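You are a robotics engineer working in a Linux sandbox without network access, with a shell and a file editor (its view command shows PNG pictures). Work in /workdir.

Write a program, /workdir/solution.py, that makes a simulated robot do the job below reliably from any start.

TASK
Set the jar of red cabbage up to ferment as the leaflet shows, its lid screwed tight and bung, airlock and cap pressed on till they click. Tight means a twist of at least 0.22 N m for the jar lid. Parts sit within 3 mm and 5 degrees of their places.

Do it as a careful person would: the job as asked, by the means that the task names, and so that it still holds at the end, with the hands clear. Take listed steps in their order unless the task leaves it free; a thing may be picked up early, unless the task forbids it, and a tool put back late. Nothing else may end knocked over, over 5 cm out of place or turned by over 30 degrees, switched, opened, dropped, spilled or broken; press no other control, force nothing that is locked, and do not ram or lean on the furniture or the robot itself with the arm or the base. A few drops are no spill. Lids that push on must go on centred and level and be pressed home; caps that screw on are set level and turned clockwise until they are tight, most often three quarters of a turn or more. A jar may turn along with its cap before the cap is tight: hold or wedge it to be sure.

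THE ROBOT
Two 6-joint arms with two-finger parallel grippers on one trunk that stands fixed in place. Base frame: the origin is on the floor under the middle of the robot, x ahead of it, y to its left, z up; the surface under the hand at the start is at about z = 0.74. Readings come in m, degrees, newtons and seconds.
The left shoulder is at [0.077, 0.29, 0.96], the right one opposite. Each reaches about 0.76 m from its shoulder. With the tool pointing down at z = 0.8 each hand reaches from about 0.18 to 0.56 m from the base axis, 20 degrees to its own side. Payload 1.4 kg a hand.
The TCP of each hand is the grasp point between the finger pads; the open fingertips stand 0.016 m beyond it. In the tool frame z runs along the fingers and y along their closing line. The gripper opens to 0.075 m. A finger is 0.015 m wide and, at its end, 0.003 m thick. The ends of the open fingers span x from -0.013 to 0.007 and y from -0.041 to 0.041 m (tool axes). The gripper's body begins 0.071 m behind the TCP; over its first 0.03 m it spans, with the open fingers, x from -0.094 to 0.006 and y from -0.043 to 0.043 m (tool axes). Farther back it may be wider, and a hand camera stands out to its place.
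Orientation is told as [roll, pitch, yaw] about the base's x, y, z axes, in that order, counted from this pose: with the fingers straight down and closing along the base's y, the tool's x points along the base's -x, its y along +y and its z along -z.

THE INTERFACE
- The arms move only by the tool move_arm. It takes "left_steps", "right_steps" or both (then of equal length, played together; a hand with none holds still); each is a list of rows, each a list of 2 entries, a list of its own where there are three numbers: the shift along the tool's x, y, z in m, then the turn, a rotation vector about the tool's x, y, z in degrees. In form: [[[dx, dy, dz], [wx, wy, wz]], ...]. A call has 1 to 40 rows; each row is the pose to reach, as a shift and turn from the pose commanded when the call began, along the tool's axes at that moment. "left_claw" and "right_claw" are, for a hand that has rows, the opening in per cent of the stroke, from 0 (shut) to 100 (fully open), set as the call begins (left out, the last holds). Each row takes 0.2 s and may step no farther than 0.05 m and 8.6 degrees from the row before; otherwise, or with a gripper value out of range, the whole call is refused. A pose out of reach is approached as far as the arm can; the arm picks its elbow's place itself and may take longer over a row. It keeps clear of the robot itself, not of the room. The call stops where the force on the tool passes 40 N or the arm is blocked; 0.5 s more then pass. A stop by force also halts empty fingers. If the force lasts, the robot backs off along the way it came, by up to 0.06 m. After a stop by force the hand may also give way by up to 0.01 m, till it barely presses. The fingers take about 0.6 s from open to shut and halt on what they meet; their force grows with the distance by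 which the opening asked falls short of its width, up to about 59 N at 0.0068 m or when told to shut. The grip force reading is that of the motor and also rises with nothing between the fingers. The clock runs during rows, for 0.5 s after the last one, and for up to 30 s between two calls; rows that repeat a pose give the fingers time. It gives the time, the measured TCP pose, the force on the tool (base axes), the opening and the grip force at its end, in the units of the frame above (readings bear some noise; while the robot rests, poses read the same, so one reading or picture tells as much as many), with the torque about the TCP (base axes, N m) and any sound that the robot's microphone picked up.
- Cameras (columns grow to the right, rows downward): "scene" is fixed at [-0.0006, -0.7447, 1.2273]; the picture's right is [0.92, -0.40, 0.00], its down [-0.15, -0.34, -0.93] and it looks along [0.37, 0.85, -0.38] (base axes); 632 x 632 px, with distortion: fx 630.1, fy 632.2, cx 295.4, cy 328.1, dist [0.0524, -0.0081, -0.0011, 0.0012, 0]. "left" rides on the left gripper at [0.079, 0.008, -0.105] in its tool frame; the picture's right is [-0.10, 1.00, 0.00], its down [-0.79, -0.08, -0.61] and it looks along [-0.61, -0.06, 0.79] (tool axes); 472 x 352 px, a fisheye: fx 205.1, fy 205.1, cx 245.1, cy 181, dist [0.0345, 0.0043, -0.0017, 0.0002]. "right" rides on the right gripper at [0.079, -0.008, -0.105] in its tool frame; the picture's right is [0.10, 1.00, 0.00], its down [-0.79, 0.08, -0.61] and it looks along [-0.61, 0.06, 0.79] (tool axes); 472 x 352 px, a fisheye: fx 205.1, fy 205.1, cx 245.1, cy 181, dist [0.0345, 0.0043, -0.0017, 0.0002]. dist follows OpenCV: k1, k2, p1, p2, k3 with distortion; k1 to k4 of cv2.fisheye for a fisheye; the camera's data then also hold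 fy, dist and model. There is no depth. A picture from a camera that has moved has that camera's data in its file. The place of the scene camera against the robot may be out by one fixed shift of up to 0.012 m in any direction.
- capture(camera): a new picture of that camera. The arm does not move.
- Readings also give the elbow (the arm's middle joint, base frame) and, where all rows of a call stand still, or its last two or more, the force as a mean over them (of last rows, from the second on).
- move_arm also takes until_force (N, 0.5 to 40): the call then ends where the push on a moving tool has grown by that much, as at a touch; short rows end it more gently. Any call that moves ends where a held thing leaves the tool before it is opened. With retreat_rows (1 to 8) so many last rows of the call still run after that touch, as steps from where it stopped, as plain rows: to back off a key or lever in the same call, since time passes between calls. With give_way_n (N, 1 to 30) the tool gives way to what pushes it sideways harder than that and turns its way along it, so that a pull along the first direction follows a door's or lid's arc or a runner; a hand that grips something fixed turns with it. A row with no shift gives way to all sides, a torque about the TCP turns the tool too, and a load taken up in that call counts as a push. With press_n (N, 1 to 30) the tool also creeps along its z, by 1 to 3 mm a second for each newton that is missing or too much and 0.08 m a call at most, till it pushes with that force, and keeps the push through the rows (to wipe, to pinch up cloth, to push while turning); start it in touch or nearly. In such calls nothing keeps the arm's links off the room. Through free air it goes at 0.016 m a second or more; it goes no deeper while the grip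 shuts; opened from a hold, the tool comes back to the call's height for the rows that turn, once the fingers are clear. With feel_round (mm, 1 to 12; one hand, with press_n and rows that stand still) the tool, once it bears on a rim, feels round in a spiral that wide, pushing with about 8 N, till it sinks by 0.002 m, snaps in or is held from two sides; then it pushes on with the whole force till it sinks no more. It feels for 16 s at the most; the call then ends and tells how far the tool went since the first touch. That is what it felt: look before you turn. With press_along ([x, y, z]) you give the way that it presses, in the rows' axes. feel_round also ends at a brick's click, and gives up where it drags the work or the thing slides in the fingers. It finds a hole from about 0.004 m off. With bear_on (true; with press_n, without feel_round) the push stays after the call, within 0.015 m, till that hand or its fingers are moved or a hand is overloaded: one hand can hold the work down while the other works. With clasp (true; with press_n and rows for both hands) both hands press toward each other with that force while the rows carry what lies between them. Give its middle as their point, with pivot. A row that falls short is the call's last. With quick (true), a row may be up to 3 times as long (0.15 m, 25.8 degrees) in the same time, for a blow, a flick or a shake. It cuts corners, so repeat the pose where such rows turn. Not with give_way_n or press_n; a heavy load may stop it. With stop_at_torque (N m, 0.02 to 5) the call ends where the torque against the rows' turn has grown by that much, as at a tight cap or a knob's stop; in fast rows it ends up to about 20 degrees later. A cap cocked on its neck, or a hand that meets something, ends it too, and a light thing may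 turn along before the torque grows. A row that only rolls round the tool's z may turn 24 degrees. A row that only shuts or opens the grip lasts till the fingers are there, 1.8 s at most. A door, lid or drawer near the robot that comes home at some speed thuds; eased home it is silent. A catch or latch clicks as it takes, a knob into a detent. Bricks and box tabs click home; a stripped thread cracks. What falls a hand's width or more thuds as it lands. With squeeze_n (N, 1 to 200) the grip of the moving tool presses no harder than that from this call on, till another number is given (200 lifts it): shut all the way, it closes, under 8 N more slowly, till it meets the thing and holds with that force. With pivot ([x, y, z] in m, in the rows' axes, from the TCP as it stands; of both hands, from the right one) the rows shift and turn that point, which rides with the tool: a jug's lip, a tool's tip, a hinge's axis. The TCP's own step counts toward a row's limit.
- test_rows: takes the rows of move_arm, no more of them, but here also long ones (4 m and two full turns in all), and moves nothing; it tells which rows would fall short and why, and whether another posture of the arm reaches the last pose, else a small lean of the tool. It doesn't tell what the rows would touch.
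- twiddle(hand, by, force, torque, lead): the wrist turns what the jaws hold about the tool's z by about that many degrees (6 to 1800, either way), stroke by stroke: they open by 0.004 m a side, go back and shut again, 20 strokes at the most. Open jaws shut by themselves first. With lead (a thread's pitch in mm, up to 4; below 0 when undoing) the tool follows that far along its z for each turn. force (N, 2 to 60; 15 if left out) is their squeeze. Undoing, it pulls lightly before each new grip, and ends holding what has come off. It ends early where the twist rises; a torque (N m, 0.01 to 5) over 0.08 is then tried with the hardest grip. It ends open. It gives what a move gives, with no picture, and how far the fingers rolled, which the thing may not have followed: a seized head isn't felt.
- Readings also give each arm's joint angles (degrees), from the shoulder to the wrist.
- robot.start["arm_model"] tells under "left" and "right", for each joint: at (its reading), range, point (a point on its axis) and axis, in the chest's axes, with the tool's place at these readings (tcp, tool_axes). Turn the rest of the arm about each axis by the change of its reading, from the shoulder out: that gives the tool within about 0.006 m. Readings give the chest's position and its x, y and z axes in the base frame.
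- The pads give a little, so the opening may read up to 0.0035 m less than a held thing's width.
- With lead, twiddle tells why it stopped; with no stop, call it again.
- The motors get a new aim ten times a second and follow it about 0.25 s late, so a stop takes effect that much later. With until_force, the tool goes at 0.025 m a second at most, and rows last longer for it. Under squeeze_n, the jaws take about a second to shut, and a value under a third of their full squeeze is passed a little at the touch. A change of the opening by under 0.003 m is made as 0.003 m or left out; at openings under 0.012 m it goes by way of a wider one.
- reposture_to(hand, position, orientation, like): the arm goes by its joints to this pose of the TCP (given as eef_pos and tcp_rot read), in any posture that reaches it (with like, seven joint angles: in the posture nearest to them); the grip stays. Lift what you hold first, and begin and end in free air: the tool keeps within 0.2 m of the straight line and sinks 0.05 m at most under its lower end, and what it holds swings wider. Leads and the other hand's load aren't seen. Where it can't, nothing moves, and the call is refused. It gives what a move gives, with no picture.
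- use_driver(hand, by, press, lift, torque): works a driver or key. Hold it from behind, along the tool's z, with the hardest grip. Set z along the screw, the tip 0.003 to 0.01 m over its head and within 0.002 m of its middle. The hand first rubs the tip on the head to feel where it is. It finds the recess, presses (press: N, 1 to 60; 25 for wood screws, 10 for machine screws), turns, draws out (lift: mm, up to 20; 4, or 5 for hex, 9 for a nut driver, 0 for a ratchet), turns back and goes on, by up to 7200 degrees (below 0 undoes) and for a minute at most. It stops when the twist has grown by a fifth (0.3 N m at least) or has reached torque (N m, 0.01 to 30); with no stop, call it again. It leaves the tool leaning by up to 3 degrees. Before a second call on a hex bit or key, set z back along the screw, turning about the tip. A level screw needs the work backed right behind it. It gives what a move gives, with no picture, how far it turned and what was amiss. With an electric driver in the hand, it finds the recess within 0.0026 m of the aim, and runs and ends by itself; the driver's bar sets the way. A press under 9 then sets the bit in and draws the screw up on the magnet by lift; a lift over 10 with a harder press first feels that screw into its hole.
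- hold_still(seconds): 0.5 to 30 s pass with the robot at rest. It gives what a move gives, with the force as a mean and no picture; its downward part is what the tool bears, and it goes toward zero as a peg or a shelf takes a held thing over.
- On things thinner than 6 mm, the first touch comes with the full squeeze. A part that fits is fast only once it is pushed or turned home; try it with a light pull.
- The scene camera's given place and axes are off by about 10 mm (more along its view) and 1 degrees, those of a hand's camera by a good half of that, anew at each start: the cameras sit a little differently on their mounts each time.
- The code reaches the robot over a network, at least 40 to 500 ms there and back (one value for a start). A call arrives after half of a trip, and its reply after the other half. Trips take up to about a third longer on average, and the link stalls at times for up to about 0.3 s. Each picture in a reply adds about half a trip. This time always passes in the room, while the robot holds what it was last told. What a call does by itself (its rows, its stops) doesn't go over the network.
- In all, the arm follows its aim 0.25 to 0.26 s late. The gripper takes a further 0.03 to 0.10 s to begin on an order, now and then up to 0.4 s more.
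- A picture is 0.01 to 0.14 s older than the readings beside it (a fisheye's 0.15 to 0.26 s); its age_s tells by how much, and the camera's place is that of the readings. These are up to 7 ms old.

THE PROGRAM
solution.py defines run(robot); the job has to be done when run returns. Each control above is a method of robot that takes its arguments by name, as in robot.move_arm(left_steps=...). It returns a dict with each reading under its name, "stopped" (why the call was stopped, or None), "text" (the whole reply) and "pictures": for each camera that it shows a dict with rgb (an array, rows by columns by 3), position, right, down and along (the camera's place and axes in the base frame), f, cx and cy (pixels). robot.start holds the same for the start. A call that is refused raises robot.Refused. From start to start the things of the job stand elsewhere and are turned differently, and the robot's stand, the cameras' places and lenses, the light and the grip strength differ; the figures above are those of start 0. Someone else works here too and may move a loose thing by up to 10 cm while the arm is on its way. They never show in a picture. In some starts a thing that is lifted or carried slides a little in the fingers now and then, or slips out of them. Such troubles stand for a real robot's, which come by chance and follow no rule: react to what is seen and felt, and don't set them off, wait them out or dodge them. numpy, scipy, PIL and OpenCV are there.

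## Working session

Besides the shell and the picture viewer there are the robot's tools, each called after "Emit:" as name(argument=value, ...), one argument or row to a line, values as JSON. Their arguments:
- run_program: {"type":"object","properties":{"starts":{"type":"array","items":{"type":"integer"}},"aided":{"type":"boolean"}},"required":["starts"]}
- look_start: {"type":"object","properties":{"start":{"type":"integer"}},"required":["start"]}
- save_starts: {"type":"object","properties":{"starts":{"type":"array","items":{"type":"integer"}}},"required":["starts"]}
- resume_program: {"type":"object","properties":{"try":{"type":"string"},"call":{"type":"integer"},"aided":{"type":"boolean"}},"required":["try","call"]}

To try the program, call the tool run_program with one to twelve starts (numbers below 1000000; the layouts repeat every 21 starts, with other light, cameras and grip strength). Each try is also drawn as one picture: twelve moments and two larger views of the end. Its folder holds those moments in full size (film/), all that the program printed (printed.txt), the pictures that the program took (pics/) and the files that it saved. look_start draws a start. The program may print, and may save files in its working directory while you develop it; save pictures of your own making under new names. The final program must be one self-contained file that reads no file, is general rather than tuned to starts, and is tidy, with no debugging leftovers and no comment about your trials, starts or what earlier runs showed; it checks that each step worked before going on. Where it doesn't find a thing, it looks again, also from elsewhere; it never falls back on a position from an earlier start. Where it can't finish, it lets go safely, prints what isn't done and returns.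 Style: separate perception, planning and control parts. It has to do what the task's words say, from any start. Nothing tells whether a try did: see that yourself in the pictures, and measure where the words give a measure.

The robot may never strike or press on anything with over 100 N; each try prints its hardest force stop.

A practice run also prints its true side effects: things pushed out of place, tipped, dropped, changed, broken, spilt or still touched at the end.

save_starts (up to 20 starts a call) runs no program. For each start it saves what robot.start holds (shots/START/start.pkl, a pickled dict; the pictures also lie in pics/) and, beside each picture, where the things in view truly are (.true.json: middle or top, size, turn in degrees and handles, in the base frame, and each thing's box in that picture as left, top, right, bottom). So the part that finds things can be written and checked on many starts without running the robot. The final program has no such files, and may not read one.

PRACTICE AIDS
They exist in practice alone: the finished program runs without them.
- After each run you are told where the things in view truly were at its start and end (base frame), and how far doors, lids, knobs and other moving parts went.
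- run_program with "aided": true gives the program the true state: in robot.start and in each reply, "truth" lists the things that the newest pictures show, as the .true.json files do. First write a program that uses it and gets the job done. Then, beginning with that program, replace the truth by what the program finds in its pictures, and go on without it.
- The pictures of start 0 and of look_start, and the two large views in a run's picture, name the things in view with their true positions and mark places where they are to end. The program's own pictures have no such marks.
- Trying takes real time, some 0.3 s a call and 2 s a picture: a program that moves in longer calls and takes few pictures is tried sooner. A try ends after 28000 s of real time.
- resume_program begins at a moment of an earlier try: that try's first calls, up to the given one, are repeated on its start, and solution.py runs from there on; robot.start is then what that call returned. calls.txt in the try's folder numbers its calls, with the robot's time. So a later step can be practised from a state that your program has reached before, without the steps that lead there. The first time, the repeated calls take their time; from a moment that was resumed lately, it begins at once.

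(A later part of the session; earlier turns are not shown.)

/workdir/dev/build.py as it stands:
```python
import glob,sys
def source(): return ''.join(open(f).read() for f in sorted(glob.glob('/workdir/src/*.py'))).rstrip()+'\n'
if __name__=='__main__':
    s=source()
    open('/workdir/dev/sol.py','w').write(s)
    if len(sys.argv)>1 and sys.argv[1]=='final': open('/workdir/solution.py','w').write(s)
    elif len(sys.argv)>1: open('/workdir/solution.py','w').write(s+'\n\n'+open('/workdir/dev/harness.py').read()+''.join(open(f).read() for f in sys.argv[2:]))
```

Emit:
run_program(
  starts=[2414,2326,2304,2348,2370,2392,2436,2458,2480,2502,2524,2546],
  aided=true,
)

```text
start 2414: the program ran to its end; ended at 968 s after 606 calls; force stops 0; side effects: none; picture: runs/053_start2414/film.png
truly, at the start (base frame, m): pickling jar middle [0.391, 0.002, 0.815], turned 71.0 degrees; pressing grid middle [0.493, 0.173, 0.763], turned 122.0 degrees; pickle weight middle [0.212, 0.096, 0.748], turned -161.0 degrees; pickle weight middle [0.196, 0.227, 0.748], turned -180.0 degrees; airlock float middle [0.604, -0.12, 0.758], turned 93.0 degrees; jar lid middle [0.147, 0.514, 0.756], turned -136.0 degrees; rubber bung middle [0.388, 0.193, 0.755], turned 102.0 degrees; airlock middle [0.497, -0.106, 0.757], turned -51.0 degrees; airlock cap middle [0.551, 0.099, 0.748], turned 0.0 degrees; leaflet middle [0.542, 0.405, 0.873], turned -56.0 degrees; airlock stand middle [0.56, -0.016, 0.752], turned -50.0 degrees
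truly, at the end (base frame, m): pickling jar middle [0.391, 0.004, 0.815], turned 69.0 degrees; pressing grid middle [0.391, 0.004, 0.863], turned 90.0 degrees; pickle weight middle [0.391, 0.005, 0.852], turned 53.0 degrees; pickle weight middle [0.39, 0.005, 0.868], turned 178.0 degrees; airlock float middle [0.392, 0.005, 0.956], turned 115.0 degrees; jar lid middle [0.391, 0.004, 0.895], turned -39.0 degrees; rubber bung middle [0.391, 0.004, 0.912], turned 83.0 degrees; airlock middle [0.391, 0.004, 0.945], turned 22.0 degrees; airlock cap middle [0.391, 0.004, 0.98], turned -15.0 degrees; leaflet middle [0.542, 0.405, 0.873], turned -56.0 degrees
Fitting the weight 2: the left arm was stopped: stopped in row 7 (left hand): the held thing left the tool; the commanded pose is now the measured one.
Fitting the weight 2: the left arm was stopped: stopped in row 6 (left hand): the held thing left the tool; the commanded pose is now the measured one.

start 2326: the program ran to its end; ended at 913 s after 580 calls; force stops 0; side effects: none; picture: runs/053_start2326/film.png
truly, at the start (base frame, m): pickling jar middle [0.601, 0.1, 0.815], turned 16.0 degrees; pressing grid middle [0.379, 0.208, 0.763], turned 168.0 degrees; pickle weight middle [0.687, 0.511, 0.748], turned -106.0 degrees; pickle weight middle [0.579, 0.341, 0.748], turned -52.0 degrees; airlock float middle [0.419, -0.006, 0.758], turned 147.0 degrees; jar lid middle [0.435, 0.438, 0.756], turned 13.0 degrees; rubber bung middle [0.5, 0.265, 0.755], turned -5.0 degrees; airlock middle [0.533, -0.273, 0.757], turned 105.0 degrees; airlock cap middle [0.351, 0.038, 0.748], turned -109.0 degrees
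truly, at the end (base frame, m): pickling jar middle [0.6, 0.099, 0.815], turned 15.0 degrees; pressing grid middle [0.601, 0.099, 0.863], turned 166.0 degrees; pickle weight middle [0.6, 0.099, 0.852], turned -148.0 degrees; pickle weight middle [0.601, 0.099, 0.868], turned -72.0 degrees; airlock float middle [0.598, 0.1, 0.956], turned 165.0 degrees; jar lid middle [0.6, 0.099, 0.895], turned -40.0 degrees; rubber bung middle [0.6, 0.099, 0.912], turned -25.0 degrees; airlock middle [0.6, 0.099, 0.945], turned -147.0 degrees; airlock cap middle [0.6, 0.099, 0.98], turned -88.0 degrees

start 2304: the program ran to its end; ended at 885 s after 477 calls; force stops 0; side effects: none; picture: runs/053_start2304/film.png
truly, at the start (base frame, m): pickling jar middle [0.515, 0.226, 0.815], turned 26.0 degrees; pressing grid middle [0.287, 0.354, 0.763], turned 179.0 degrees; pickle weight middle [0.381, 0.312, 0.748], turned 147.0 degrees; pickle weight middle [0.569, 0.409, 0.748], turned 168.0 degrees; airlock float middle [0.48, 0.066, 0.758], turned 93.0 degrees; jar lid middle [0.412, 0.48, 0.756], turned 64.0 degrees; rubber bung middle [0.613, 0.034, 0.755], turned -33.0 degrees; airlock middle [0.369, 0.066, 0.757], turned -171.0 degrees; airlock cap middle [0.254, -0.028, 0.748], turned 178.0 degrees; airlock stand middle [0.475, -0.03, 0.752], turned -90.0 degrees
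truly, at the end (base frame, m): pickling jar middle [0.515, 0.226, 0.815], turned 25.0 degrees; pressing grid middle [0.515, 0.226, 0.863], turned 109.0 degrees; pickle weight middle [0.515, 0.225, 0.852], turned 161.0 degrees; pickle weight middle [0.515, 0.225, 0.868], turned 148.0 degrees; airlock float middle [0.514, 0.225, 0.956], turned 113.0 degrees; jar lid middle [0.515, 0.226, 0.895], turned 29.0 degrees; rubber bung middle [0.515, 0.226, 0.912], turned -13.0 degrees; airlock middle [0.515, 0.226, 0.945], turned 110.0 degrees; airlock cap middle [0.515, 0.226, 0.98], turned -112.0 degrees

start 2348: the program ran to its end; ended at 927 s after 621 calls; force stops 0; side effects: none; picture: runs/053_start2348/film.png
truly, at the start (base frame, m): pickling jar middle [0.46, 0.193, 0.815], turned 132.0 degrees; pressing grid middle [0.8, 0.25, 0.763], turned -63.0 degrees; pickle weight middle [0.658, 0.186, 0.748], turned 130.0 degrees; pickle weight middle [0.629, 0.099, 0.748], turned -152.0 degrees; airlock float middle [0.277, 0.0, 0.758], turned -53.0 degrees; jar lid middle [0.749, 0.42, 0.756], turned 84.0 degrees; rubber bung middle [0.268, -0.081, 0.755], turned 151.0 degrees; airlock middle [0.496, 0.033, 0.757], turned -153.0 degrees; airlock cap middle [0.34, 0.092, 0.748], turned -28.0 degrees; airlock stand middle [0.385, -0.145, 0.752], turned -135.0 degrees
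truly, at the end (base frame, m): pickling jar middle [0.46, 0.194, 0.815], turned 130.0 degrees; pressing grid middle [0.459, 0.194, 0.863], turned -79.0 degrees; pickle weight middle [0.459, 0.195, 0.852], turned 153.0 degrees; pickle weight middle [0.46, 0.193, 0.868], turned -180.0 degrees; airlock float middle [0.46, 0.193, 0.956], turned 12.0 degrees; jar lid middle [0.46, 0.194, 0.895], turned 58.0 degrees; rubber bung middle [0.46, 0.194, 0.912], turned -145.0 degrees; airlock middle [0.46, 0.194, 0.945], turned -127.0 degrees; airlock cap middle [0.46, 0.194, 0.98], turned -2.0 degrees; cactus middle [0.354, -0.609, 0.82], turned 179.0 degrees
Fitting the lid: the left arm was stopped: stopped in row 3 (left hand): the held thing left the tool; the commanded pose is now the measured one.

start 2370: the program ran to its end; ended at 842 s after 571 calls; force stops 0; side effects: none; picture: runs/053_start2370/film.png
truly, at the start (base frame, m): pickling jar middle [0.502, 0.114, 0.815], turned -101.0 degrees; pressing grid middle [0.582, 0.401, 0.763], turned 177.0 degrees; pickle weight middle [0.486, 0.344, 0.748], turned 108.0 degrees; pickle weight middle [0.314, 0.362, 0.748], turned 2.0 degrees; airlock float middle [0.425, -0.122, 0.758], turned 170.0 degrees; jar lid middle [0.382, 0.463, 0.756], turned -92.0 degrees; rubber bung middle [0.624, 0.033, 0.755], turned -44.0 degrees; airlock middle [0.48, -0.198, 0.757], turned 146.0 degrees; airlock cap middle [0.441, -0.027, 0.748], turned 42.0 degrees; airlock stand middle [0.525, -0.08, 0.752], turned -90.0 degrees
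truly, at the end (base frame, m): pickling jar middle [0.503, 0.116, 0.815], turned -103.0 degrees; pressing grid middle [0.502, 0.116, 0.863], turned 150.0 degrees; pickle weight middle [0.502, 0.115, 0.868], turned 86.0 degrees; pickle weight middle [0.503, 0.117, 0.852], turned -49.0 degrees; airlock float middle [0.501, 0.116, 0.956], turned -158.0 degrees; jar lid middle [0.503, 0.116, 0.895], turned -150.0 degrees; rubber bung middle [0.503, 0.116, 0.912], turned -67.0 degrees; airlock middle [0.503, 0.116, 0.945], turned -135.0 degrees; airlock cap middle [0.503, 0.116, 0.98], turned 62.0 degrees
Fitting the weight 2: the weight 2 isn't where it was.

start 2392: the program ran to its end; ended at 848 s after 539 calls; force stops 0; side effects: none; picture: runs/053_start2392/film.png
truly, at the start (base frame, m): pickling jar middle [0.508, 0.087, 0.815], turned -97.0 degrees; pressing grid middle [0.417, 0.279, 0.763], turned 68.0 degrees; pickle weight middle [0.541, 0.284, 0.748], turned 121.0 degrees; pickle weight middle [0.636, 0.434, 0.748], turned 112.0 degrees; airlock float middle [0.415, -0.219, 0.758], turned 127.0 degrees; jar lid middle [0.408, 0.499, 0.756], turned -10.0 degrees; rubber bung middle [0.349, 0.151, 0.755], turned 17.0 degrees; airlock middle [0.375, -0.139, 0.757], turned 113.0 degrees; airlock cap middle [0.48, -0.036, 0.748], turned -131.0 degrees; airlock stand middle [0.525, -0.13, 0.752], turned -90.0 degrees
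truly, at the end (base frame, m): pickling jar middle [0.507, 0.086, 0.815], turned -100.0 degrees; pressing grid middle [0.507, 0.086, 0.863], turned 40.0 degrees; pickle weight middle [0.507, 0.087, 0.852], turned 97.0 degrees; pickle weight middle [0.507, 0.086, 0.868], turned 77.0 degrees; airlock float middle [0.507, 0.085, 0.956], turned 152.0 degrees; jar lid middle [0.507, 0.086, 0.895], turned -68.0 degrees; rubber bung middle [0.507, 0.086, 0.912], turned 13.0 degrees; airlock middle [0.507, 0.086, 0.945], turned -143.0 degrees; airlock cap middle [0.507, 0.086, 0.98], turned -142.0 degrees

start 2436: the program ran to its end; ended at 866 s after 498 calls; force stops 0; side effects: none; picture: runs/053_start2436/film.png
truly, at the start (base frame, m): pickling jar middle [0.513, 0.074, 0.815], turned 56.0 degrees; pressing grid middle [0.319, 0.179, 0.763], turned -15.0 degrees; pickle weight middle [0.341, 0.293, 0.748], turned 13.0 degrees; pickle weight middle [0.535, 0.238, 0.748], turned 48.0 degrees; airlock float middle [0.246, 0.07, 0.758], turned -41.0 degrees; jar lid middle [0.524, 0.382, 0.756], turned 165.0 degrees; rubber bung middle [0.426, -0.287, 0.755], turned -81.0 degrees; airlock middle [0.37, 0.044, 0.757], turned -75.0 degrees; airlock cap middle [0.349, -0.17, 0.748], turned -6.0 degrees; airlock stand middle [0.475, -0.08, 0.752], turned -90.0 degrees
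truly, at the end (base frame, m): pickling jar middle [0.511, 0.073, 0.815], turned 55.0 degrees; pressing grid middle [0.511, 0.073, 0.863], turned -1.0 degrees; pickle weight middle [0.511, 0.074, 0.852], turned -18.0 degrees; pickle weight middle [0.511, 0.072, 0.868], turned 28.0 degrees; airlock float middle [0.511, 0.073, 0.956], turned 15.0 degrees; jar lid middle [0.511, 0.073, 0.895], turned 124.0 degrees; rubber bung middle [0.511, 0.073, 0.912], turned -38.0 degrees; airlock middle [0.511, 0.073, 0.945], turned 151.0 degrees; airlock cap middle [0.511, 0.073, 0.98], turned 25.0 degrees

start 2458: the program ran to its end; ended at 909 s after 574 calls; force stops 0; side effects: none; picture: runs/053_start2458/film.png
truly, at the start (base frame, m): pickling jar middle [0.519, 0.081, 0.815], turned 148.0 degrees; pressing grid middle [0.459, -0.084, 0.763], turned -57.0 degrees; pickle weight middle [0.677, -0.023, 0.748], turned 45.0 degrees; pickle weight middle [0.565, 0.232, 0.748], turned -61.0 degrees; airlock float middle [0.509, -0.193, 0.758], turned 45.0 degrees; jar lid middle [0.73, 0.321, 0.756], turned -73.0 degrees; rubber bung middle [0.274, -0.048, 0.755], turned 47.0 degrees; airlock middle [0.464, -0.254, 0.757], turned -158.0 degrees; airlock cap middle [0.285, -0.234, 0.748], turned -170.0 degrees; airlock stand middle [0.385, -0.216, 0.752], turned -135.0 degrees; leaflet middle [0.665, -0.274, 0.873], turned -136.0 degrees
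truly, at the end (base frame, m): pickling jar middle [0.519, 0.081, 0.815], turned 148.0 degrees; pressing grid middle [0.518, 0.08, 0.863], turned -41.0 degrees; pickle weight middle [0.519, 0.08, 0.868], turned 60.0 degrees; pickle weight middle [0.518, 0.08, 0.852], turned -77.0 degrees; airlock float middle [0.519, 0.081, 0.956], turned 69.0 degrees; jar lid middle [0.519, 0.081, 0.895], turned -103.0 degrees; rubber bung middle [0.519, 0.081, 0.912], turned 104.0 degrees; airlock middle [0.519, 0.081, 0.945], turned -87.0 degrees; airlock cap middle [0.519, 0.081, 0.98], turned -119.0 degrees; cactus middle [0.354, -0.68, 0.82], turned 179.0 degrees; airlock stand middle [0.385, -0.216, 0.752], turned -135.0 degrees
Fitting the lid: the left arm was stopped: stopped in row 5 (left hand): the held thing left the tool; the commanded pose is now the measured one.

start 2480: the program ran to its end; ended at 768 s after 549 calls; force stops 0; side effects: none; picture: runs/053_start2480/film.png
truly, at the start (base frame, m): pickling jar middle [0.576, 0.021, 0.815], turned 118.0 degrees; pressing grid middle [0.401, 0.294, 0.763], turned 165.0 degrees; pickle weight middle [0.414, -0.046, 0.748], turned -150.0 degrees; pickle weight middle [0.529, 0.333, 0.748], turned 67.0 degrees; airlock float middle [0.422, -0.165, 0.758], turned 132.0 degrees; jar lid middle [0.421, 0.54, 0.756], turned -12.0 degrees; rubber bung middle [0.316, -0.176, 0.755], turned -66.0 degrees; airlock middle [0.512, 0.225, 0.757], turned 66.0 degrees; airlock cap middle [0.382, -0.287, 0.748], turned 167.0 degrees; airlock stand middle [0.525, -0.13, 0.752], turned -90.0 degrees
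truly, at the end (base frame, m): pickling jar middle [0.574, 0.021, 0.815], turned 116.0 degrees; pressing grid middle [0.573, 0.019, 0.863], turned 134.0 degrees; pickle weight middle [0.572, 0.02, 0.852], turned -132.0 degrees; pickle weight middle [0.573, 0.02, 0.868], turned 45.0 degrees; airlock float middle [0.573, 0.021, 0.956], turned 162.0 degrees; jar lid middle [0.574, 0.021, 0.895], turned -76.0 degrees; rubber bung middle [0.574, 0.021, 0.912], turned -26.0 degrees; airlock middle [0.574, 0.021, 0.945], turned 152.0 degrees; airlock cap middle [0.574, 0.021, 0.98], turned -160.0 degrees

start 2502: the program ran to its end; ended at 892 s after 538 calls; force stops 0; side effects: none; picture: runs/053_start2502/film.png
truly, at the start (base frame, m): pickling jar middle [0.618, 0.075, 0.815], turned -15.0 degrees; pressing grid middle [0.358, 0.093, 0.763], turned 58.0 degrees; pickle weight middle [0.444, 0.023, 0.748], turned 36.0 degrees; pickle weight middle [0.478, 0.196, 0.748], turned -151.0 degrees; airlock float middle [0.212, -0.263, 0.758], turned -147.0 degrees; jar lid middle [0.58, 0.297, 0.756], turned 28.0 degrees; rubber bung middle [0.5, -0.072, 0.755], turned -124.0 degrees; airlock middle [0.48, -0.275, 0.757], turned -25.0 degrees; airlock cap middle [0.342, -0.22, 0.748], turned -119.0 degrees; airlock stand middle [0.385, -0.145, 0.752], turned -135.0 degrees
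truly, at the end (base frame, m): pickling jar middle [0.616, 0.075, 0.815], turned -16.0 degrees; pressing grid middle [0.617, 0.075, 0.863], turned 72.0 degrees; pickle weight middle [0.617, 0.075, 0.868], turned 54.0 degrees; pickle weight middle [0.617, 0.075, 0.852], turned -152.0 degrees; airlock float middle [0.617, 0.075, 0.956], turned -52.0 degrees; jar lid middle [0.616, 0.075, 0.895], turned -13.0 degrees; rubber bung middle [0.616, 0.075, 0.912], turned -102.0 degrees; airlock middle [0.616, 0.075, 0.945], turned -148.0 degrees; airlock cap middle [0.616, 0.075, 0.98], turned -119.0 degrees; cactus middle [0.355, -0.609, 0.82], turned 179.0 degrees

start 2524: the program ran to its end; ended at 776 s after 537 calls; force stops 0; side effects: none; picture: runs/053_start2524/film.png
truly, at the start (base frame, m): pickling jar middle [0.597, 0.005, 0.815], turned -107.0 degrees; pressing grid middle [0.647, 0.186, 0.763], turned 78.0 degrees; pickle weight middle [0.406, -0.041, 0.748], turned -121.0 degrees; pickle weight middle [0.53, 0.291, 0.748], turned -138.0 degrees; airlock float middle [0.49, -0.25, 0.758], turned -178.0 degrees; jar lid middle [0.396, 0.342, 0.756], turned -19.0 degrees; rubber bung middle [0.522, -0.127, 0.755], turned 59.0 degrees; airlock middle [0.584, -0.394, 0.757], turned -68.0 degrees; airlock cap middle [0.372, -0.315, 0.748], turned -153.0 degrees; airlock stand middle [0.575, -0.23, 0.752], turned -90.0 degrees
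truly, at the end (base frame, m): pickling jar middle [0.596, 0.002, 0.815], turned -110.0 degrees; pressing grid middle [0.596, 0.002, 0.863], turned 56.0 degrees; pickle weight middle [0.596, 0.002, 0.852], turned -134.0 degrees; pickle weight middle [0.596, 0.002, 0.868], turned 161.0 degrees; airlock float middle [0.596, 0.002, 0.956], turned -146.0 degrees; jar lid middle [0.596, 0.002, 0.895], turned -51.0 degrees; rubber bung middle [0.596, 0.002, 0.912], turned 70.0 degrees; airlock middle [0.596, 0.002, 0.945], turned -160.0 degrees; airlock cap middle [0.596, 0.002, 0.98], turned -93.0 degrees

start 2546: the program ran to its end; ended at 795 s after 568 calls; force stops 0; side effects: none; picture: runs/053_start2546/film.png
truly, at the start (base frame, m): pickling jar middle [0.554, 0.067, 0.815], turned -150.0 degrees; pressing grid middle [0.43, 0.221, 0.763], turned -107.0 degrees; pickle weight middle [0.578, 0.206, 0.748], turned -27.0 degrees; pickle weight middle [0.395, 0.098, 0.748], turned -40.0 degrees; airlock float middle [0.456, -0.154, 0.758], turned -88.0 degrees; jar lid middle [0.526, 0.43, 0.756], turned -150.0 degrees; rubber bung middle [0.481, -0.315, 0.755], turned 139.0 degrees; airlock middle [0.629, -0.088, 0.757], turned -40.0 degrees; airlock cap middle [0.422, -0.018, 0.748], turned -106.0 degrees; airlock stand middle [0.575, -0.13, 0.752], turned -90.0 degrees
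truly, at the end (base frame, m): pickling jar middle [0.554, 0.067, 0.815], turned -149.0 degrees; pressing grid middle [0.552, 0.066, 0.863], turned -120.0 degrees; pickle weight middle [0.552, 0.067, 0.868], turned -46.0 degrees; pickle weight middle [0.553, 0.066, 0.852], turned -36.0 degrees; airlock float middle [0.553, 0.066, 0.956], turned -72.0 degrees; jar lid middle [0.554, 0.067, 0.895], turned 165.0 degrees; rubber bung middle [0.554, 0.067, 0.912], turned 178.0 degrees; airlock middle [0.554, 0.067, 0.945], turned -178.0 degrees; airlock cap middle [0.554, 0.067, 0.98], turned -91.0 degrees
```

```bash
cd /workdir; cat dev/offs.py | head -40; echo ----; cat dev/offw.py | head -30; ls runs | tail -14
```

```text
import sys,glob,re,pickle,os,numpy as np
np.set_printoptions(precision=1,suppress=True,linewidth=200,sign=' ')
def vec(s): return np.array([float(x) for x in s.split()])
rows=[]
for d in sorted(sum((glob.glob(f'/workdir/runs/{p}_*') for p in sys.argv[1:]),[])):
    if not os.path.exists(d+'/trace.txt'): continue
    L=open(d+'/trace.txt').read().split('\n');held=None;chk=None;side=None
    for l in L:
        m=re.search(r'held float true\[(.*?)\] tilt(\d+) est\[(.*?)\] tilt(\S+)',l)
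        if m: held=(vec(m[1]),int(m[2]),vec(m[3]),float(m[4]))
        m=re.search(r'check float true\[(.*?)\] tilt(\d+) est\[(.*?)\]',l)
        if m: chk=(vec(m[1]),int(m[2]),vec(m[3]))
        m=re.search(r'grasp float (\w+)',l)
        if m: side=m[1]
    if not chk: continue
    c=d+'/end.pkl'
    if not os.path.exists(c):
        log=pickle.load(open(d+'/log.pkl','rb'))
        pickle.dump([(n,kw,{k:v for k,v in r.items() if k not in('pictures','text','arm_model')}) for n,kw,r in log],open(c,'wb'))
    log=pickle.load(open(c,'rb'));end=None
    for n,kw,r in log:
        t={x['name']:x for x in r.get('truth',[])}
        if 'airlock float' in t and 'pickling jar' in t: end=(np.array(t['airlock float']['centre'])-t['pickling jar']['centre'])[:2]*1000
    print(d[14:].ljust(14),side[0],'held',held[0],held[1],'est',held[2],held[3],'| landed',chk[0][:2],chk[1],'est',chk[2][:2],'| end',end,'  r %.1f'%np.hypot(*end))
    rows.append(np.r_[held[0][:2],held[2][:2],chk[0][:2],chk[2][:2],end])
R=np.array(rows);rms=lambda a:np.sqrt((a**2).sum(1).mean())
print('n',len(R),'held',rms(R[:,:2]),'held est',rms(R[:,2:4]),'held err',rms(R[:,2:4]-R[:,:2]),'landed',rms(R[:,4:6]),'fall',rms(R[:,4:6]-R[:,:2]),'check err',rms(R[:,6:8]-R[:,4:6]),'end',rms(R[:,8:]),'later',rms(R[:,8:]-R[:,4:6]))
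----
import sys,glob,re,pickle,os,numpy as np
np.set_printoptions(precision=0,suppress=True,linewidth=200,sign=' ',formatter={'float':lambda x:'%3.0f'%x})
def vec(s): return np.array([float(x) for x in s.split()])
rows=[]
for d in sorted(sum((glob.glob(f'/workdir/runs/{p}_*') for p in sys.argv[1:]),[])):
    if not os.path.exists(d+'/trace.txt'): continue
    L=open(d+'/trace.txt').read().split('\n');held={};cp={}
    for l in L:
        m=re.search(r'held (grid|weight \d) true\[(.*?)\] tilt(\d+) est\[(.*?)\] tilt(\S+)',l)
        if m: held[m[1]]=(vec(m[2]),vec(m[4]))
        m=re.match(r'== checkpoint (\w+) (\d+)',l)
        if m: cp[m[1]]=int(m[2])
    if 'lid' not in cp: continue
    c=d+'/end.pkl'
    if not os.path.exists(c):
        log=pickle.load(open(d+'/log.pkl','rb'))
        pickle.dump([(n,kw,{k:v for k,v in r.items() if k not in('pictures','text','arm_model')}) for n,kw,r in log],open(c,'wb'))
    log=pickle.load(open(c,'rb'))
    def at(n):
        out={}
        for _,kw,r in log[:n+1]:
            T=r.get('truth',[]);J=[x for x in T if x['name']=='pickling jar']
            for x in T if J else []:
                o=(np.array(x['centre'])-J[0]['centre'])*1000
                if np.hypot(*o[:2])<8 and x['name'] in('pressing grid','pickle weight'): out['g' if 'grid' in x['name'] else 'w1' if o[2]<45 else 'w2']=o[:2]
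        return out
    a,b,c2,e=at(cp['grid']),at(cp['weight1']),at(cp['weight2']),at(len(log))
    try: print(d[14:].ljust(13),'g',a['g'],'| w1 held',held['weight 1'][0],'g',b['g'],'w1',b['w1'],'| w2 held',held['weight 2'][0],'g',c2['g'],'w1',c2['w1'],'w2',c2['w2'],'| end',e['g'],e['w1'],e['w2'],'%.1f'%max(np.hypot(*v) for v in e.values()))
    except KeyError: continue
    rows.append([a['g'],held['weight 1'][0][:2],b['g'],b['w1'],held['weight 2'][0][:2],c2['g'],c2['w1'],c2['w2'],e['g'],e['w1'],e['w2']])
052_start2326
052_start2414
053_start2304
053_start2326
053_start2348
053_start2370
053_start2392
053_start2414
053_start2436
053_start2458
053_start2480
053_start2502
053_start2524
053_start2546
```

```bash
cd /workdir; python3 dev/offs.py 053; python3 dev/offw.py 053; python3 dev/build.py final; python3 dev/unused.py; wc solution.py; python3 -m pyflakes solution.py 2>/dev/null; awk 'length>120' solution.py | wc -l; grep -n "open(\|pickle\|truth\|print(" solution.py
```

```text
053_start2304  l held [ -1.  -1. 242.] 0 est [ -0.3  -0.1 242.9] 0.1 | landed [-1. -1.] 0 est [-0.5 -0.1] | end [-1. -1.]   r 1.4
053_start2326  l held [ -1.   0. 242.] 0 est [ -0.2  -0.1 243. ] 0.3 | landed [-2.  1.] 0 est [-0.7  0.9] | end [-2.  1.]   r 2.2
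053_start2348  l held [   0.    0.  245.] 1 est [   0.7    0.1  244.9] 0.0 | landed [ 0. -1.] 0 est [ 0.6 -0.3] | end [ 0. -1.]   r 1.0
053_start2370  l held [   0.    0.  243.] 1 est [   0.8    0.3  244.4] 0.1 | landed [-2.  0.] 0 est [ 0.5  0.2] | end [-2.  0.]   r 2.0
053_start2392  l held [  0.  -1. 246.] 0 est [  0.7  -0.4 247.3] 0.2 | landed [ 0. -1.] 0 est [-0.2 -0.3] | end [ 0. -1.]   r 1.0
053_start2414  r held [   0.    0.  244.] 1 est [  0.8  -0.2 244.5] 0.1 | landed [ 1.  1.] 0 est [ 1.5  0.6] | end [ 1.  1.]   r 1.4
053_start2436  l held [   0.    0.  244.] 1 est [   0.4    0.4  245.1] 0.3 | landed [ 0.  0.] 0 est [-0.1  0.6] | end [ 0.  0.]   r 0.0
053_start2458  l held [   1.    0.  243.] 0 est [   0.5    0.1  244.5] 0.2 | landed [ 0.  0.] 0 est [ 0.4  0.2] | end [ 0.  0.]   r 0.0
053_start2480  l held [ -1.   0. 241.] 0 est [ -0.2  -0.2 242.9] 0.1 | landed [-1.  0.] 0 est [-0.6  0.1] | end [-1.  0.]   r 1.0
053_start2502  l held [   1.    0.  244.] 0 est [  0.7  -0.3 245.5] 0.0 | landed [ 1.  0.] 0 est [ 0.7 -0.4] | end [ 1.  0.]   r 1.0
053_start2524  r held [   0.    0.  241.] 0 est [  0.7  -0.4 243.3] 0.1 | landed [ 0.  0.] 0 est [ 0.6 -0.2] | end [ 0.  0.]   r 0.0
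053_start2546  l held [ -1.  -1. 243.] 0 est [ -0.2  -0.2 243.8] 0.1 | landed [-1. -1.] 0 est [-0.5 -0.1] | end [-1. -1.]   r 1.4
n 12 held 0.8660254037844386 held est 0.6244997998398398 held err 0.8205689083394114 landed 1.2583057392117916 fall 0.9128709291752769 check err 1.0523782589924595 end 1.2583057392117918 later 3.8959443382889125e-15
053_start2304 g [  0   0] | w1 held [  0   0 123] g [  0   0] w1 [  0   0] | w2 held [  1   0 130] g [  0   0] w1 [  0   0] w2 [  0   0] | end [  0   0] [  0  -1] [  0  -1] 1.0
053_start2326 g [  0   0] | w1 held [  0   0 136] g [ -5  -2] w1 [ -6  -2] | w2 held [  1  -1 138] g [  0  -1] w1 [  0  -1] w2 [  0  -1] | end [  1   0] [  0   0] [  1   0] 1.0
053_start2348 g [  0   0] | w1 held [  0   1 134] g [ -1   0] w1 [ -1   1] | w2 held [ -1  -1 128] g [ -1   0] w1 [ -1   1] w2 [  0  -1] | end [ -1   0] [ -1   1] [  0  -1] 1.4
053_start2370 g [  0   0] | w1 held [ -1   1 123] g [  0   0] w1 [  0   0] | w2 held [ -1  -1 129] g [  0  -1] w1 [  0   0] w2 [  0  -1] | end [ -1   0] [  0   1] [ -1  -1] 1.4
053_start2392 g [  0   0] | w1 held [  0  -1 124] g [  0   1] w1 [  0   2] | w2 held [ -1  -1 133] g [  0   0] w1 [  0   1] w2 [ -1  -1] | end [  0   0] [  0   1] [  0   0] 1.0
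053_start2414 g [  1   1] | w1 held [  1   0 124] g [  0   1] w1 [  1   0] | w2 held [  1   0 128] g [  1   1] w1 [  1   0] w2 [  0   0] | end [  0   0] [  0   1] [ -1   1] 1.4
053_start2436 g [  0   0] | w1 held [  0   0 125] g [  0   0] w1 [ -1   1] | w2 held [  0   0 129] g [  0   0] w1 [ -1   1] w2 [  0   0] | end [  0   0] [  0   1] [  0  -1] 1.0
053_start2458 g [  1   0] | w1 held [  1   0 125] g [  1   0] w1 [  1   0] | w2 held [  1   0 137] g [  0   0] w1 [  0   0] w2 [  1   0] | end [ -1  -1] [ -1  -1] [  0  -1] 1.4
053_start2480 g [  1   0] | w1 held [ -1  -1 134] g [ -1  -2] w1 [ -2  -1] | w2 held [ -1  -1 135] g [ -1  -1] w1 [ -2  -1] w2 [ -1   0] | end [ -1  -2] [ -2  -1] [ -1  -1] 2.2
053_start2502 g [  2   0] | w1 held [  1   0 131] g [  1   0] w1 [  0   0] | w2 held [  1   0 129] g [  1   0] w1 [  0   0] w2 [  0   0] | end [  1   0] [  1   0] [  1   0] 1.0
053_start2524 g [  0   0] | w1 held [  1   0 131] g [  1   0] w1 [  1   0] | w2 held [  0   0 132] g [  1   0] w1 [  0   0] w2 [  0   0] | end [  0   0] [  0   0] [  0   0] 0.0
053_start2546 g [  1   0] | w1 held [  1  -1 132] g [  1  -3] w1 [  2  -3] | w2 held [ -1   0 133] g [ -1  -1] w1 [ -1  -1] w2 [ -1   0] | end [ -2  -1] [ -1  -1] [ -2   0] 2.2
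12 g 0.87 w1held 1.00 g 2.04 w1 2.40 w2held 1.12 g 0.96 w1 1.08 w2 0.82 eg 1.15 ew1 1.19 ew2 1.15
unused ['_', 'run']
2337 lines
  2336  13964 114138 solution.py
0
1011:def footprint(kind):
1017:    gaps = [length(places - middle_of(thing.kind, thing.pose)[:2]) - footprint(thing.kind)
1019:    return np.min(gaps, 0) - footprint(blob_kind(name))
1733:    def open(self, side, opening):
1981:        rig.open(side, opening)
2015:        self.rig.open(side, GRIPS[thing.kind].width + 2 * RELEASE_PLAY)
2203:        rig.open(side, KNOB_OPENING)
2298:                    rig.open(side, min(rig.width(side) + 0.016, STROKE))
2310:                print(f"Fitting the {name}: {trouble}.")
2335:        print(f"Giving up ({trouble}). Not fitted: {', '.join(left)}.")
```

Emit:
run_program(
  starts=[2568,2590,2612,2634,2656,2678,2700,2722,2744,2766,2788,2810],
)

```text
start 2568: the program ran to its end; ended at 940 s after 576 calls; force stops 0; side effects: none; picture: runs/054_start2568/film.png
truly, at the start (base frame, m): pickling jar middle [0.518, -0.192, 0.815], turned -92.0 degrees; pressing grid middle [0.649, 0.401, 0.763], turned 160.0 degrees; pickle weight middle [0.45, 0.094, 0.748], turned -146.0 degrees; pickle weight middle [0.54, 0.199, 0.748], turned -46.0 degrees; airlock float middle [0.63, 0.004, 0.758], turned -166.0 degrees; jar lid middle [0.499, 0.345, 0.756], turned -67.0 degrees; rubber bung middle [0.421, -0.329, 0.755], turned 20.0 degrees; airlock middle [0.454, -0.044, 0.757], turned 110.0 degrees; airlock cap middle [0.53, -0.008, 0.748], turned 152.0 degrees; airlock stand middle [0.625, -0.18, 0.752], turned -90.0 degrees
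truly, at the end (base frame, m): pickling jar middle [0.517, -0.192, 0.815], turned -92.0 degrees; pressing grid middle [0.516, -0.193, 0.863], turned 130.0 degrees; pickle weight middle [0.517, -0.193, 0.852], turned -177.0 degrees; pickle weight middle [0.517, -0.193, 0.868], turned -101.0 degrees; airlock float middle [0.517, -0.193, 0.956], turned 175.0 degrees; jar lid middle [0.517, -0.192, 0.895], turned -121.0 degrees; rubber bung middle [0.517, -0.192, 0.912], turned 36.0 degrees; airlock middle [0.517, -0.192, 0.945], turned -170.0 degrees; airlock cap middle [0.517, -0.192, 0.98], turned 133.0 degrees
Fitting the weight 2: the weight 2 can't be fitted as it was held.

start 2590: the program ran to its end; ended at 1055 s after 667 calls; force stops 0; side effects: none; picture: runs/054_start2590/film.png
truly, at the start (base frame, m): pickling jar middle [0.569, 0.168, 0.815], turned 167.0 degrees; pressing grid middle [0.422, 0.224, 0.763], turned -47.0 degrees; pickle weight middle [0.518, 0.475, 0.748], turned 120.0 degrees; pickle weight middle [0.547, 0.368, 0.748], turned -157.0 degrees; airlock float middle [0.546, 0.009, 0.758], turned 175.0 degrees; jar lid middle [0.387, 0.069, 0.756], turned -12.0 degrees; rubber bung middle [0.336, -0.188, 0.755], turned 115.0 degrees; airlock middle [0.427, -0.212, 0.757], turned 23.0 degrees; airlock cap middle [0.416, -0.046, 0.748], turned 72.0 degrees; airlock stand middle [0.525, -0.18, 0.752], turned -90.0 degrees
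truly, at the end (base frame, m): pickling jar middle [0.568, 0.168, 0.815], turned 167.0 degrees; pressing grid middle [0.568, 0.167, 0.863], turned -52.0 degrees; pickle weight middle [0.568, 0.168, 0.852], turned 86.0 degrees; pickle weight middle [0.568, 0.167, 0.868], turned -174.0 degrees; airlock float middle [0.568, 0.169, 0.956], turned -170.0 degrees; jar lid middle [0.568, 0.168, 0.895], turned 2.0 degrees; rubber bung middle [0.568, 0.168, 0.912], turned -120.0 degrees; airlock middle [0.568, 0.168, 0.945], turned -133.0 degrees; airlock cap middle [0.568, 0.168, 0.98], turned 103.0 degrees
Fitting the bung: the bung isn't where it was.

start 2612: the program ran to its end; ended at 946 s after 590 calls; force stops 0; side effects: none; picture: runs/054_start2612/film.png
truly, at the start (base frame, m): pickling jar middle [0.4, -0.207, 0.815], turned 106.0 degrees; pressing grid middle [0.565, 0.166, 0.763], turned 7.0 degrees; pickle weight middle [0.411, 0.196, 0.748], turned -34.0 degrees; pickle weight middle [0.588, 0.38, 0.748], turned 12.0 degrees; airlock float middle [0.321, 0.007, 0.758], turned -163.0 degrees; jar lid middle [0.417, 0.398, 0.756], turned 60.0 degrees; rubber bung middle [0.461, 0.118, 0.755], turned 127.0 degrees; airlock middle [0.389, -0.011, 0.757], turned -84.0 degrees; airlock cap middle [0.555, -0.268, 0.748], turned -93.0 degrees; airlock stand middle [0.525, -0.18, 0.752], turned -90.0 degrees
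truly, at the end (base frame, m): pickling jar middle [0.401, -0.206, 0.815], turned 107.0 degrees; pressing grid middle [0.401, -0.207, 0.863], turned -8.0 degrees; pickle weight middle [0.401, -0.206, 0.852], turned -69.0 degrees; pickle weight middle [0.401, -0.208, 0.868], turned -87.0 degrees; airlock float middle [0.401, -0.206, 0.956], turned 162.0 degrees; jar lid middle [0.401, -0.206, 0.895], turned -4.0 degrees; rubber bung middle [0.401, -0.206, 0.912], turned 97.0 degrees; airlock middle [0.401, -0.206, 0.945], turned 122.0 degrees; airlock cap middle [0.401, -0.206, 0.98], turned -108.0 degrees

start 2634: the program ran to its end; ended at 858 s after 552 calls; force stops 0; side effects: none; picture: runs/054_start2634/film.png
truly, at the start (base frame, m): pickling jar middle [0.569, 0.064, 0.815], turned 143.0 degrees; pressing grid middle [0.414, 0.333, 0.763], turned 146.0 degrees; pickle weight middle [0.591, 0.337, 0.748], turned 180.0 degrees; pickle weight middle [0.38, 0.166, 0.748], turned -98.0 degrees; airlock float middle [0.394, -0.093, 0.758], turned 2.0 degrees; jar lid middle [0.469, 0.47, 0.756], turned -2.0 degrees; rubber bung middle [0.341, -0.142, 0.755], turned 169.0 degrees; airlock middle [0.437, 0.015, 0.757], turned -108.0 degrees; airlock cap middle [0.326, -0.025, 0.748], turned 152.0 degrees; airlock stand middle [0.525, -0.08, 0.752], turned -90.0 degrees
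truly, at the end (base frame, m): pickling jar middle [0.568, 0.063, 0.815], turned 142.0 degrees; pressing grid middle [0.569, 0.063, 0.863], turned 109.0 degrees; pickle weight middle [0.57, 0.062, 0.868], turned 141.0 degrees; pickle weight middle [0.569, 0.063, 0.852], turned -104.0 degrees; airlock float middle [0.568, 0.062, 0.956], turned 47.0 degrees; jar lid middle [0.568, 0.063, 0.895], turned -47.0 degrees; rubber bung middle [0.568, 0.063, 0.912], turned -165.0 degrees; airlock middle [0.568, 0.063, 0.945], turned 156.0 degrees; airlock cap middle [0.568, 0.063, 0.98], turned 177.0 degrees

start 2656: the program ran to its end; ended at 1126 s after 633 calls; force stops 0; side effects: none; picture: runs/054_start2656/film.png
truly, at the start (base frame, m): pickling jar middle [0.535, -0.02, 0.815], turned -90.0 degrees; pressing grid middle [0.434, 0.218, 0.763], turned 111.0 degrees; pickle weight middle [0.392, -0.056, 0.748], turned 147.0 degrees; pickle weight middle [0.539, 0.138, 0.748], turned 32.0 degrees; airlock float middle [0.508, -0.119, 0.758], turned -62.0 degrees; jar lid middle [0.474, 0.363, 0.756], turned 16.0 degrees; rubber bung middle [0.496, -0.241, 0.755], turned -103.0 degrees; airlock middle [0.536, -0.345, 0.757], turned -98.0 degrees; airlock cap middle [0.567, -0.116, 0.748], turned 1.0 degrees; airlock stand middle [0.575, -0.23, 0.752], turned -90.0 degrees
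truly, at the end (base frame, m): pickling jar middle [0.534, -0.02, 0.815], turned -88.0 degrees; pressing grid middle [0.533, -0.02, 0.863], turned 87.0 degrees; pickle weight middle [0.533, -0.02, 0.852], turned 141.0 degrees; pickle weight middle [0.534, -0.02, 0.868], turned 18.0 degrees; airlock float middle [0.534, -0.02, 0.956], turned -72.0 degrees; jar lid middle [0.534, -0.02, 0.895], turned -20.0 degrees; rubber bung middle [0.534, -0.02, 0.912], turned -82.0 degrees; airlock middle [0.534, -0.02, 0.945], turned -148.0 degrees; airlock cap middle [0.534, -0.02, 0.98], turned -53.0 degrees
Fitting the weight 1: the weight 1 isn't where it was.

start 2678: the program ran to its end; ended at 832 s after 506 calls; force stops 0; side effects: none; picture: runs/054_start2678/film.png
truly, at the start (base frame, m): pickling jar middle [0.542, 0.126, 0.815], turned -44.0 degrees; pressing grid middle [0.328, 0.347, 0.763], turned -96.0 degrees; pickle weight middle [0.574, 0.263, 0.748], turned -60.0 degrees; pickle weight middle [0.435, 0.335, 0.748], turned 144.0 degrees; airlock float middle [0.297, 0.112, 0.758], turned -29.0 degrees; jar lid middle [0.352, 0.573, 0.756], turned -162.0 degrees; rubber bung middle [0.454, 0.243, 0.755], turned -12.0 degrees; airlock middle [0.355, 0.016, 0.757], turned -63.0 degrees; airlock cap middle [0.488, -0.153, 0.748], turned -99.0 degrees; airlock stand middle [0.525, -0.03, 0.752], turned -90.0 degrees
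truly, at the end (base frame, m): pickling jar middle [0.542, 0.127, 0.815], turned -45.0 degrees; pressing grid middle [0.543, 0.127, 0.863], turned -146.0 degrees; pickle weight middle [0.543, 0.127, 0.868], turned -70.0 degrees; pickle weight middle [0.543, 0.127, 0.852], turned 124.0 degrees; airlock float middle [0.542, 0.126, 0.956], turned 11.0 degrees; jar lid middle [0.542, 0.127, 0.895], turned 138.0 degrees; rubber bung middle [0.542, 0.127, 0.912], turned -32.0 degrees; airlock middle [0.542, 0.127, 0.945], turned 159.0 degrees; airlock cap middle [0.542, 0.127, 0.98], turned -69.0 degrees

start 2700: the program ran to its end; ended at 1110 s after 632 calls; force stops 0; side effects: none; picture: runs/054_start2700/film.png
truly, at the start (base frame, m): pickling jar middle [0.512, 0.078, 0.815], turned 105.0 degrees; pressing grid middle [0.434, 0.31, 0.763], turned 11.0 degrees; pickle weight middle [0.453, 0.2, 0.748], turned -101.0 degrees; pickle weight middle [0.624, 0.454, 0.748], turned 35.0 degrees; airlock float middle [0.457, -0.214, 0.758], turned -101.0 degrees; jar lid middle [0.48, 0.49, 0.756], turned 174.0 degrees; rubber bung middle [0.369, 0.072, 0.755], turned 146.0 degrees; airlock middle [0.645, -0.011, 0.757], turned 97.0 degrees; airlock cap middle [0.447, -0.079, 0.748], turned 27.0 degrees; airlock stand middle [0.575, -0.13, 0.752], turned -90.0 degrees
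truly, at the end (base frame, m): pickling jar middle [0.511, 0.078, 0.815], turned 105.0 degrees; pressing grid middle [0.511, 0.078, 0.863], turned -16.0 degrees; pickle weight middle [0.511, 0.078, 0.852], turned -68.0 degrees; pickle weight middle [0.512, 0.077, 0.868], turned -11.0 degrees; airlock float middle [0.511, 0.077, 0.956], turned -74.0 degrees; jar lid middle [0.511, 0.078, 0.895], turned 118.0 degrees; rubber bung middle [0.511, 0.078, 0.912], turned 141.0 degrees; airlock middle [0.511, 0.078, 0.945], turned 165.0 degrees; airlock cap middle [0.511, 0.078, 0.98], turned 42.0 degrees
Fitting the grid: the grid isn't where it was.

start 2722: the program ran to its end; ended at 918 s after 597 calls; force stops 0; side effects: none; picture: runs/054_start2722/film.png
truly, at the start (base frame, m): pickling jar middle [0.38, 0.05, 0.815], turned 150.0 degrees; pressing grid middle [0.521, 0.168, 0.763], turned -156.0 degrees; pickle weight middle [0.785, 0.253, 0.748], turned 175.0 degrees; pickle weight middle [0.568, -0.007, 0.748], turned -146.0 degrees; airlock float middle [0.221, -0.223, 0.758], turned 164.0 degrees; jar lid middle [0.69, 0.066, 0.756], turned 172.0 degrees; rubber bung middle [0.342, -0.384, 0.755], turned -138.0 degrees; airlock middle [0.509, -0.184, 0.757], turned 152.0 degrees; airlock cap middle [0.472, -0.064, 0.748], turned 143.0 degrees; airlock stand middle [0.385, -0.216, 0.752], turned -135.0 degrees
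truly, at the end (base frame, m): pickling jar middle [0.381, 0.048, 0.815], turned 147.0 degrees; pressing grid middle [0.382, 0.048, 0.863], turned -174.0 degrees; pickle weight middle [0.382, 0.048, 0.868], turned 130.0 degrees; pickle weight middle [0.381, 0.048, 0.852], turned -129.0 degrees; airlock float middle [0.38, 0.045, 0.956], turned -104.0 degrees; jar lid middle [0.381, 0.048, 0.895], turned 149.0 degrees; rubber bung middle [0.381, 0.048, 0.912], turned -67.0 degrees; airlock middle [0.381, 0.048, 0.945], turned 76.0 degrees; airlock cap middle [0.381, 0.048, 0.98], turned 148.0 degrees; cactus middle [0.355, -0.679, 0.82], turned 179.0 degrees; airlock stand middle [0.385, -0.216, 0.752], turned -135.0 degrees
Fitting the grid: the grid isn't where it was.
Fitting the float: the float isn't where it was.

start 2744: the program ran to its end; ended at 1114 s after 644 calls; force stops 0; side effects: none; picture: runs/054_start2744/film.png
truly, at the start (base frame, m): pickling jar middle [0.607, 0.202, 0.815], turned 5.0 degrees; pressing grid middle [0.463, 0.098, 0.763], turned 3.0 degrees; pickle weight middle [0.595, -0.014, 0.748], turned 95.0 degrees; pickle weight middle [0.615, 0.368, 0.748], turned -180.0 degrees; airlock float middle [0.515, 0.023, 0.758], turned 31.0 degrees; jar lid middle [0.429, 0.412, 0.756], turned 150.0 degrees; rubber bung middle [0.472, 0.233, 0.755], turned 108.0 degrees; airlock middle [0.376, -0.026, 0.757], turned 67.0 degrees; airlock cap middle [0.376, -0.178, 0.748], turned -6.0 degrees; airlock stand middle [0.575, -0.13, 0.752], turned -90.0 degrees
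truly, at the end (base frame, m): pickling jar middle [0.605, 0.202, 0.815], turned 5.0 degrees; pressing grid middle [0.604, 0.202, 0.863], turned 11.0 degrees; pickle weight middle [0.604, 0.202, 0.852], turned 125.0 degrees; pickle weight middle [0.604, 0.202, 0.868], turned 150.0 degrees; airlock float middle [0.605, 0.201, 0.956], turned 51.0 degrees; jar lid middle [0.605, 0.202, 0.895], turned 123.0 degrees; rubber bung middle [0.605, 0.202, 0.912], turned 108.0 degrees; airlock middle [0.605, 0.202, 0.945], turned -134.0 degrees; airlock cap middle [0.605, 0.202, 0.98], turned 45.0 degrees
Fitting the grid: the grid isn't where it was.

start 2766: the program ran to its end; ended at 1006 s after 579 calls; force stops 0; side effects: none; picture: runs/054_start2766/film.png
truly, at the start (base frame, m): pickling jar middle [0.515, 0.226, 0.815], turned 26.0 degrees; pressing grid middle [0.287, 0.354, 0.763], turned 179.0 degrees; pickle weight middle [0.381, 0.312, 0.748], turned 147.0 degrees; pickle weight middle [0.569, 0.409, 0.748], turned 168.0 degrees; airlock float middle [0.48, 0.066, 0.758], turned 93.0 degrees; jar lid middle [0.412, 0.48, 0.756], turned 64.0 degrees; rubber bung middle [0.613, 0.034, 0.755], turned -33.0 degrees; airlock middle [0.369, 0.066, 0.757], turned -171.0 degrees; airlock cap middle [0.254, -0.028, 0.748], turned 178.0 degrees; airlock stand middle [0.475, -0.03, 0.752], turned -90.0 degrees
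truly, at the end (base frame, m): pickling jar middle [0.515, 0.226, 0.815], turned 25.0 degrees; airlock float middle [0.515, 0.225, 0.956], turned 113.0 degrees; jar lid middle [0.515, 0.226, 0.895], turned 26.0 degrees; rubber bung middle [0.515, 0.226, 0.912], turned -13.0 degrees; airlock middle [0.515, 0.226, 0.945], turned -124.0 degrees; airlock cap middle [0.515, 0.226, 0.98], turned -111.0 degrees
Fitting the weight 2: the weight 2 isn't where it was.

start 2788: the program ran to its end; ended at 818 s after 539 calls; force stops 0; side effects: none; picture: runs/054_start2788/film.png
truly, at the start (base frame, m): pickling jar middle [0.601, 0.1, 0.815], turned 16.0 degrees; pressing grid middle [0.379, 0.208, 0.763], turned 168.0 degrees; pickle weight middle [0.687, 0.511, 0.748], turned -106.0 degrees; pickle weight middle [0.579, 0.341, 0.748], turned -52.0 degrees; airlock float middle [0.419, -0.006, 0.758], turned 147.0 degrees; jar lid middle [0.435, 0.438, 0.756], turned 13.0 degrees; rubber bung middle [0.5, 0.265, 0.755], turned -5.0 degrees; airlock middle [0.533, -0.273, 0.757], turned 105.0 degrees; airlock cap middle [0.351, 0.038, 0.748], turned -109.0 degrees; airlock stand middle [0.575, -0.08, 0.752], turned -90.0 degrees
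truly, at the end (base frame, m): pickling jar middle [0.599, 0.099, 0.815], turned 16.0 degrees; pressing grid middle [0.599, 0.099, 0.863], turned 168.0 degrees; pickle weight middle [0.599, 0.098, 0.852], turned -146.0 degrees; pickle weight middle [0.598, 0.099, 0.868], turned -81.0 degrees; airlock float middle [0.599, 0.099, 0.956], turned 168.0 degrees; jar lid middle [0.599, 0.099, 0.895], turned -26.0 degrees; rubber bung middle [0.599, 0.099, 0.912], turned -25.0 degrees; airlock middle [0.599, 0.099, 0.945], turned -149.0 degrees; airlock cap middle [0.599, 0.099, 0.98], turned -89.0 degrees

start 2810: the program ran to its end; ended at 803 s after 484 calls; force stops 0; side effects: none; picture: runs/054_start2810/film.png
truly, at the start (base frame, m): pickling jar middle [0.46, 0.193, 0.815], turned 132.0 degrees; pressing grid middle [0.8, 0.25, 0.763], turned -63.0 degrees; pickle weight middle [0.658, 0.186, 0.748], turned 130.0 degrees; pickle weight middle [0.629, 0.1, 0.748], turned -152.0 degrees; airlock float middle [0.277, 0.0, 0.758], turned -53.0 degrees; jar lid middle [0.748, 0.42, 0.756], turned 84.0 degrees; rubber bung middle [0.268, -0.081, 0.755], turned 151.0 degrees; airlock middle [0.496, 0.033, 0.757], turned -153.0 degrees; airlock cap middle [0.34, 0.092, 0.748], turned -28.0 degrees; airlock stand middle [0.385, -0.145, 0.752], turned -135.0 degrees
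truly, at the end (base frame, m): pickling jar middle [0.46, 0.193, 0.815], turned 132.0 degrees; pressing grid middle [0.459, 0.192, 0.863], turned -78.0 degrees; pickle weight middle [0.459, 0.192, 0.852], turned 153.0 degrees; pickle weight middle [0.459, 0.192, 0.868], turned -177.0 degrees; airlock float middle [0.458, 0.192, 0.956], turned -7.0 degrees; jar lid middle [0.46, 0.193, 0.895], turned 60.0 degrees; rubber bung middle [0.46, 0.193, 0.912], turned -161.0 degrees; airlock middle [0.46, 0.193, 0.945], turned -130.0 degrees; airlock cap middle [0.46, 0.193, 0.98], turned -5.0 degrees; cactus middle [0.355, -0.609, 0.82], turned 179.0 degrees
```

```bash
cd /workdir; ls runs/054_start2766 runs/054_start2766/film; ls runs/054_start2766/pics | wc -l; ls runs/054_start2766/pics | tail -8; cat runs/054_start2766/printed.txt; ls runs/054_start2722/pics | tail -40; cmp solution.py /tmp/final_051.py; cp solution.py /tmp/final_054.py; rm -rf /tmp/src_054; cp -r src /tmp/src_054
```

```text
runs/054_start2766:
calls.txt
film
film.png
pics
printed.txt
solution.py

runs/054_start2766/film:
00_0s.png
01_44s.png
02_94s.png
03_121s.png
04_171s.png
05_244s.png
06_344s.png
07_475s.png
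08_654s.png
09_764s.png
10_894s.png
11_1006s.png
364
612_left.json
612_left.png
613_right.json
613_right.png
630_left.json
630_left.png
631_right.json
631_right.png
Fitting the weight 2: the weight 2 isn't where it was.
592_left.json
592_left.png
593_right.json
593_right.png
597_left.json
597_left.png
598_right.json
598_right.png
601_left.json
601_left.png
602_right.json
602_right.png
605_right.json
605_right.png
607_right.json
607_right.png
611_right.json
611_right.png
613_right.json
613_right.png
616_left.json
616_left.png
617_right.json
617_right.png
622_left.json
622_left.png
623_right.json
623_right.png
629_left.json
629_left.png
630_right.json
630_right.png
632_left.json
632_left.png
633_right.json
633_right.png
647_left.json
647_left.png
648_right.json
648_right.png
solution.py /tmp/final_051.py differ: byte 27057, line 609
```

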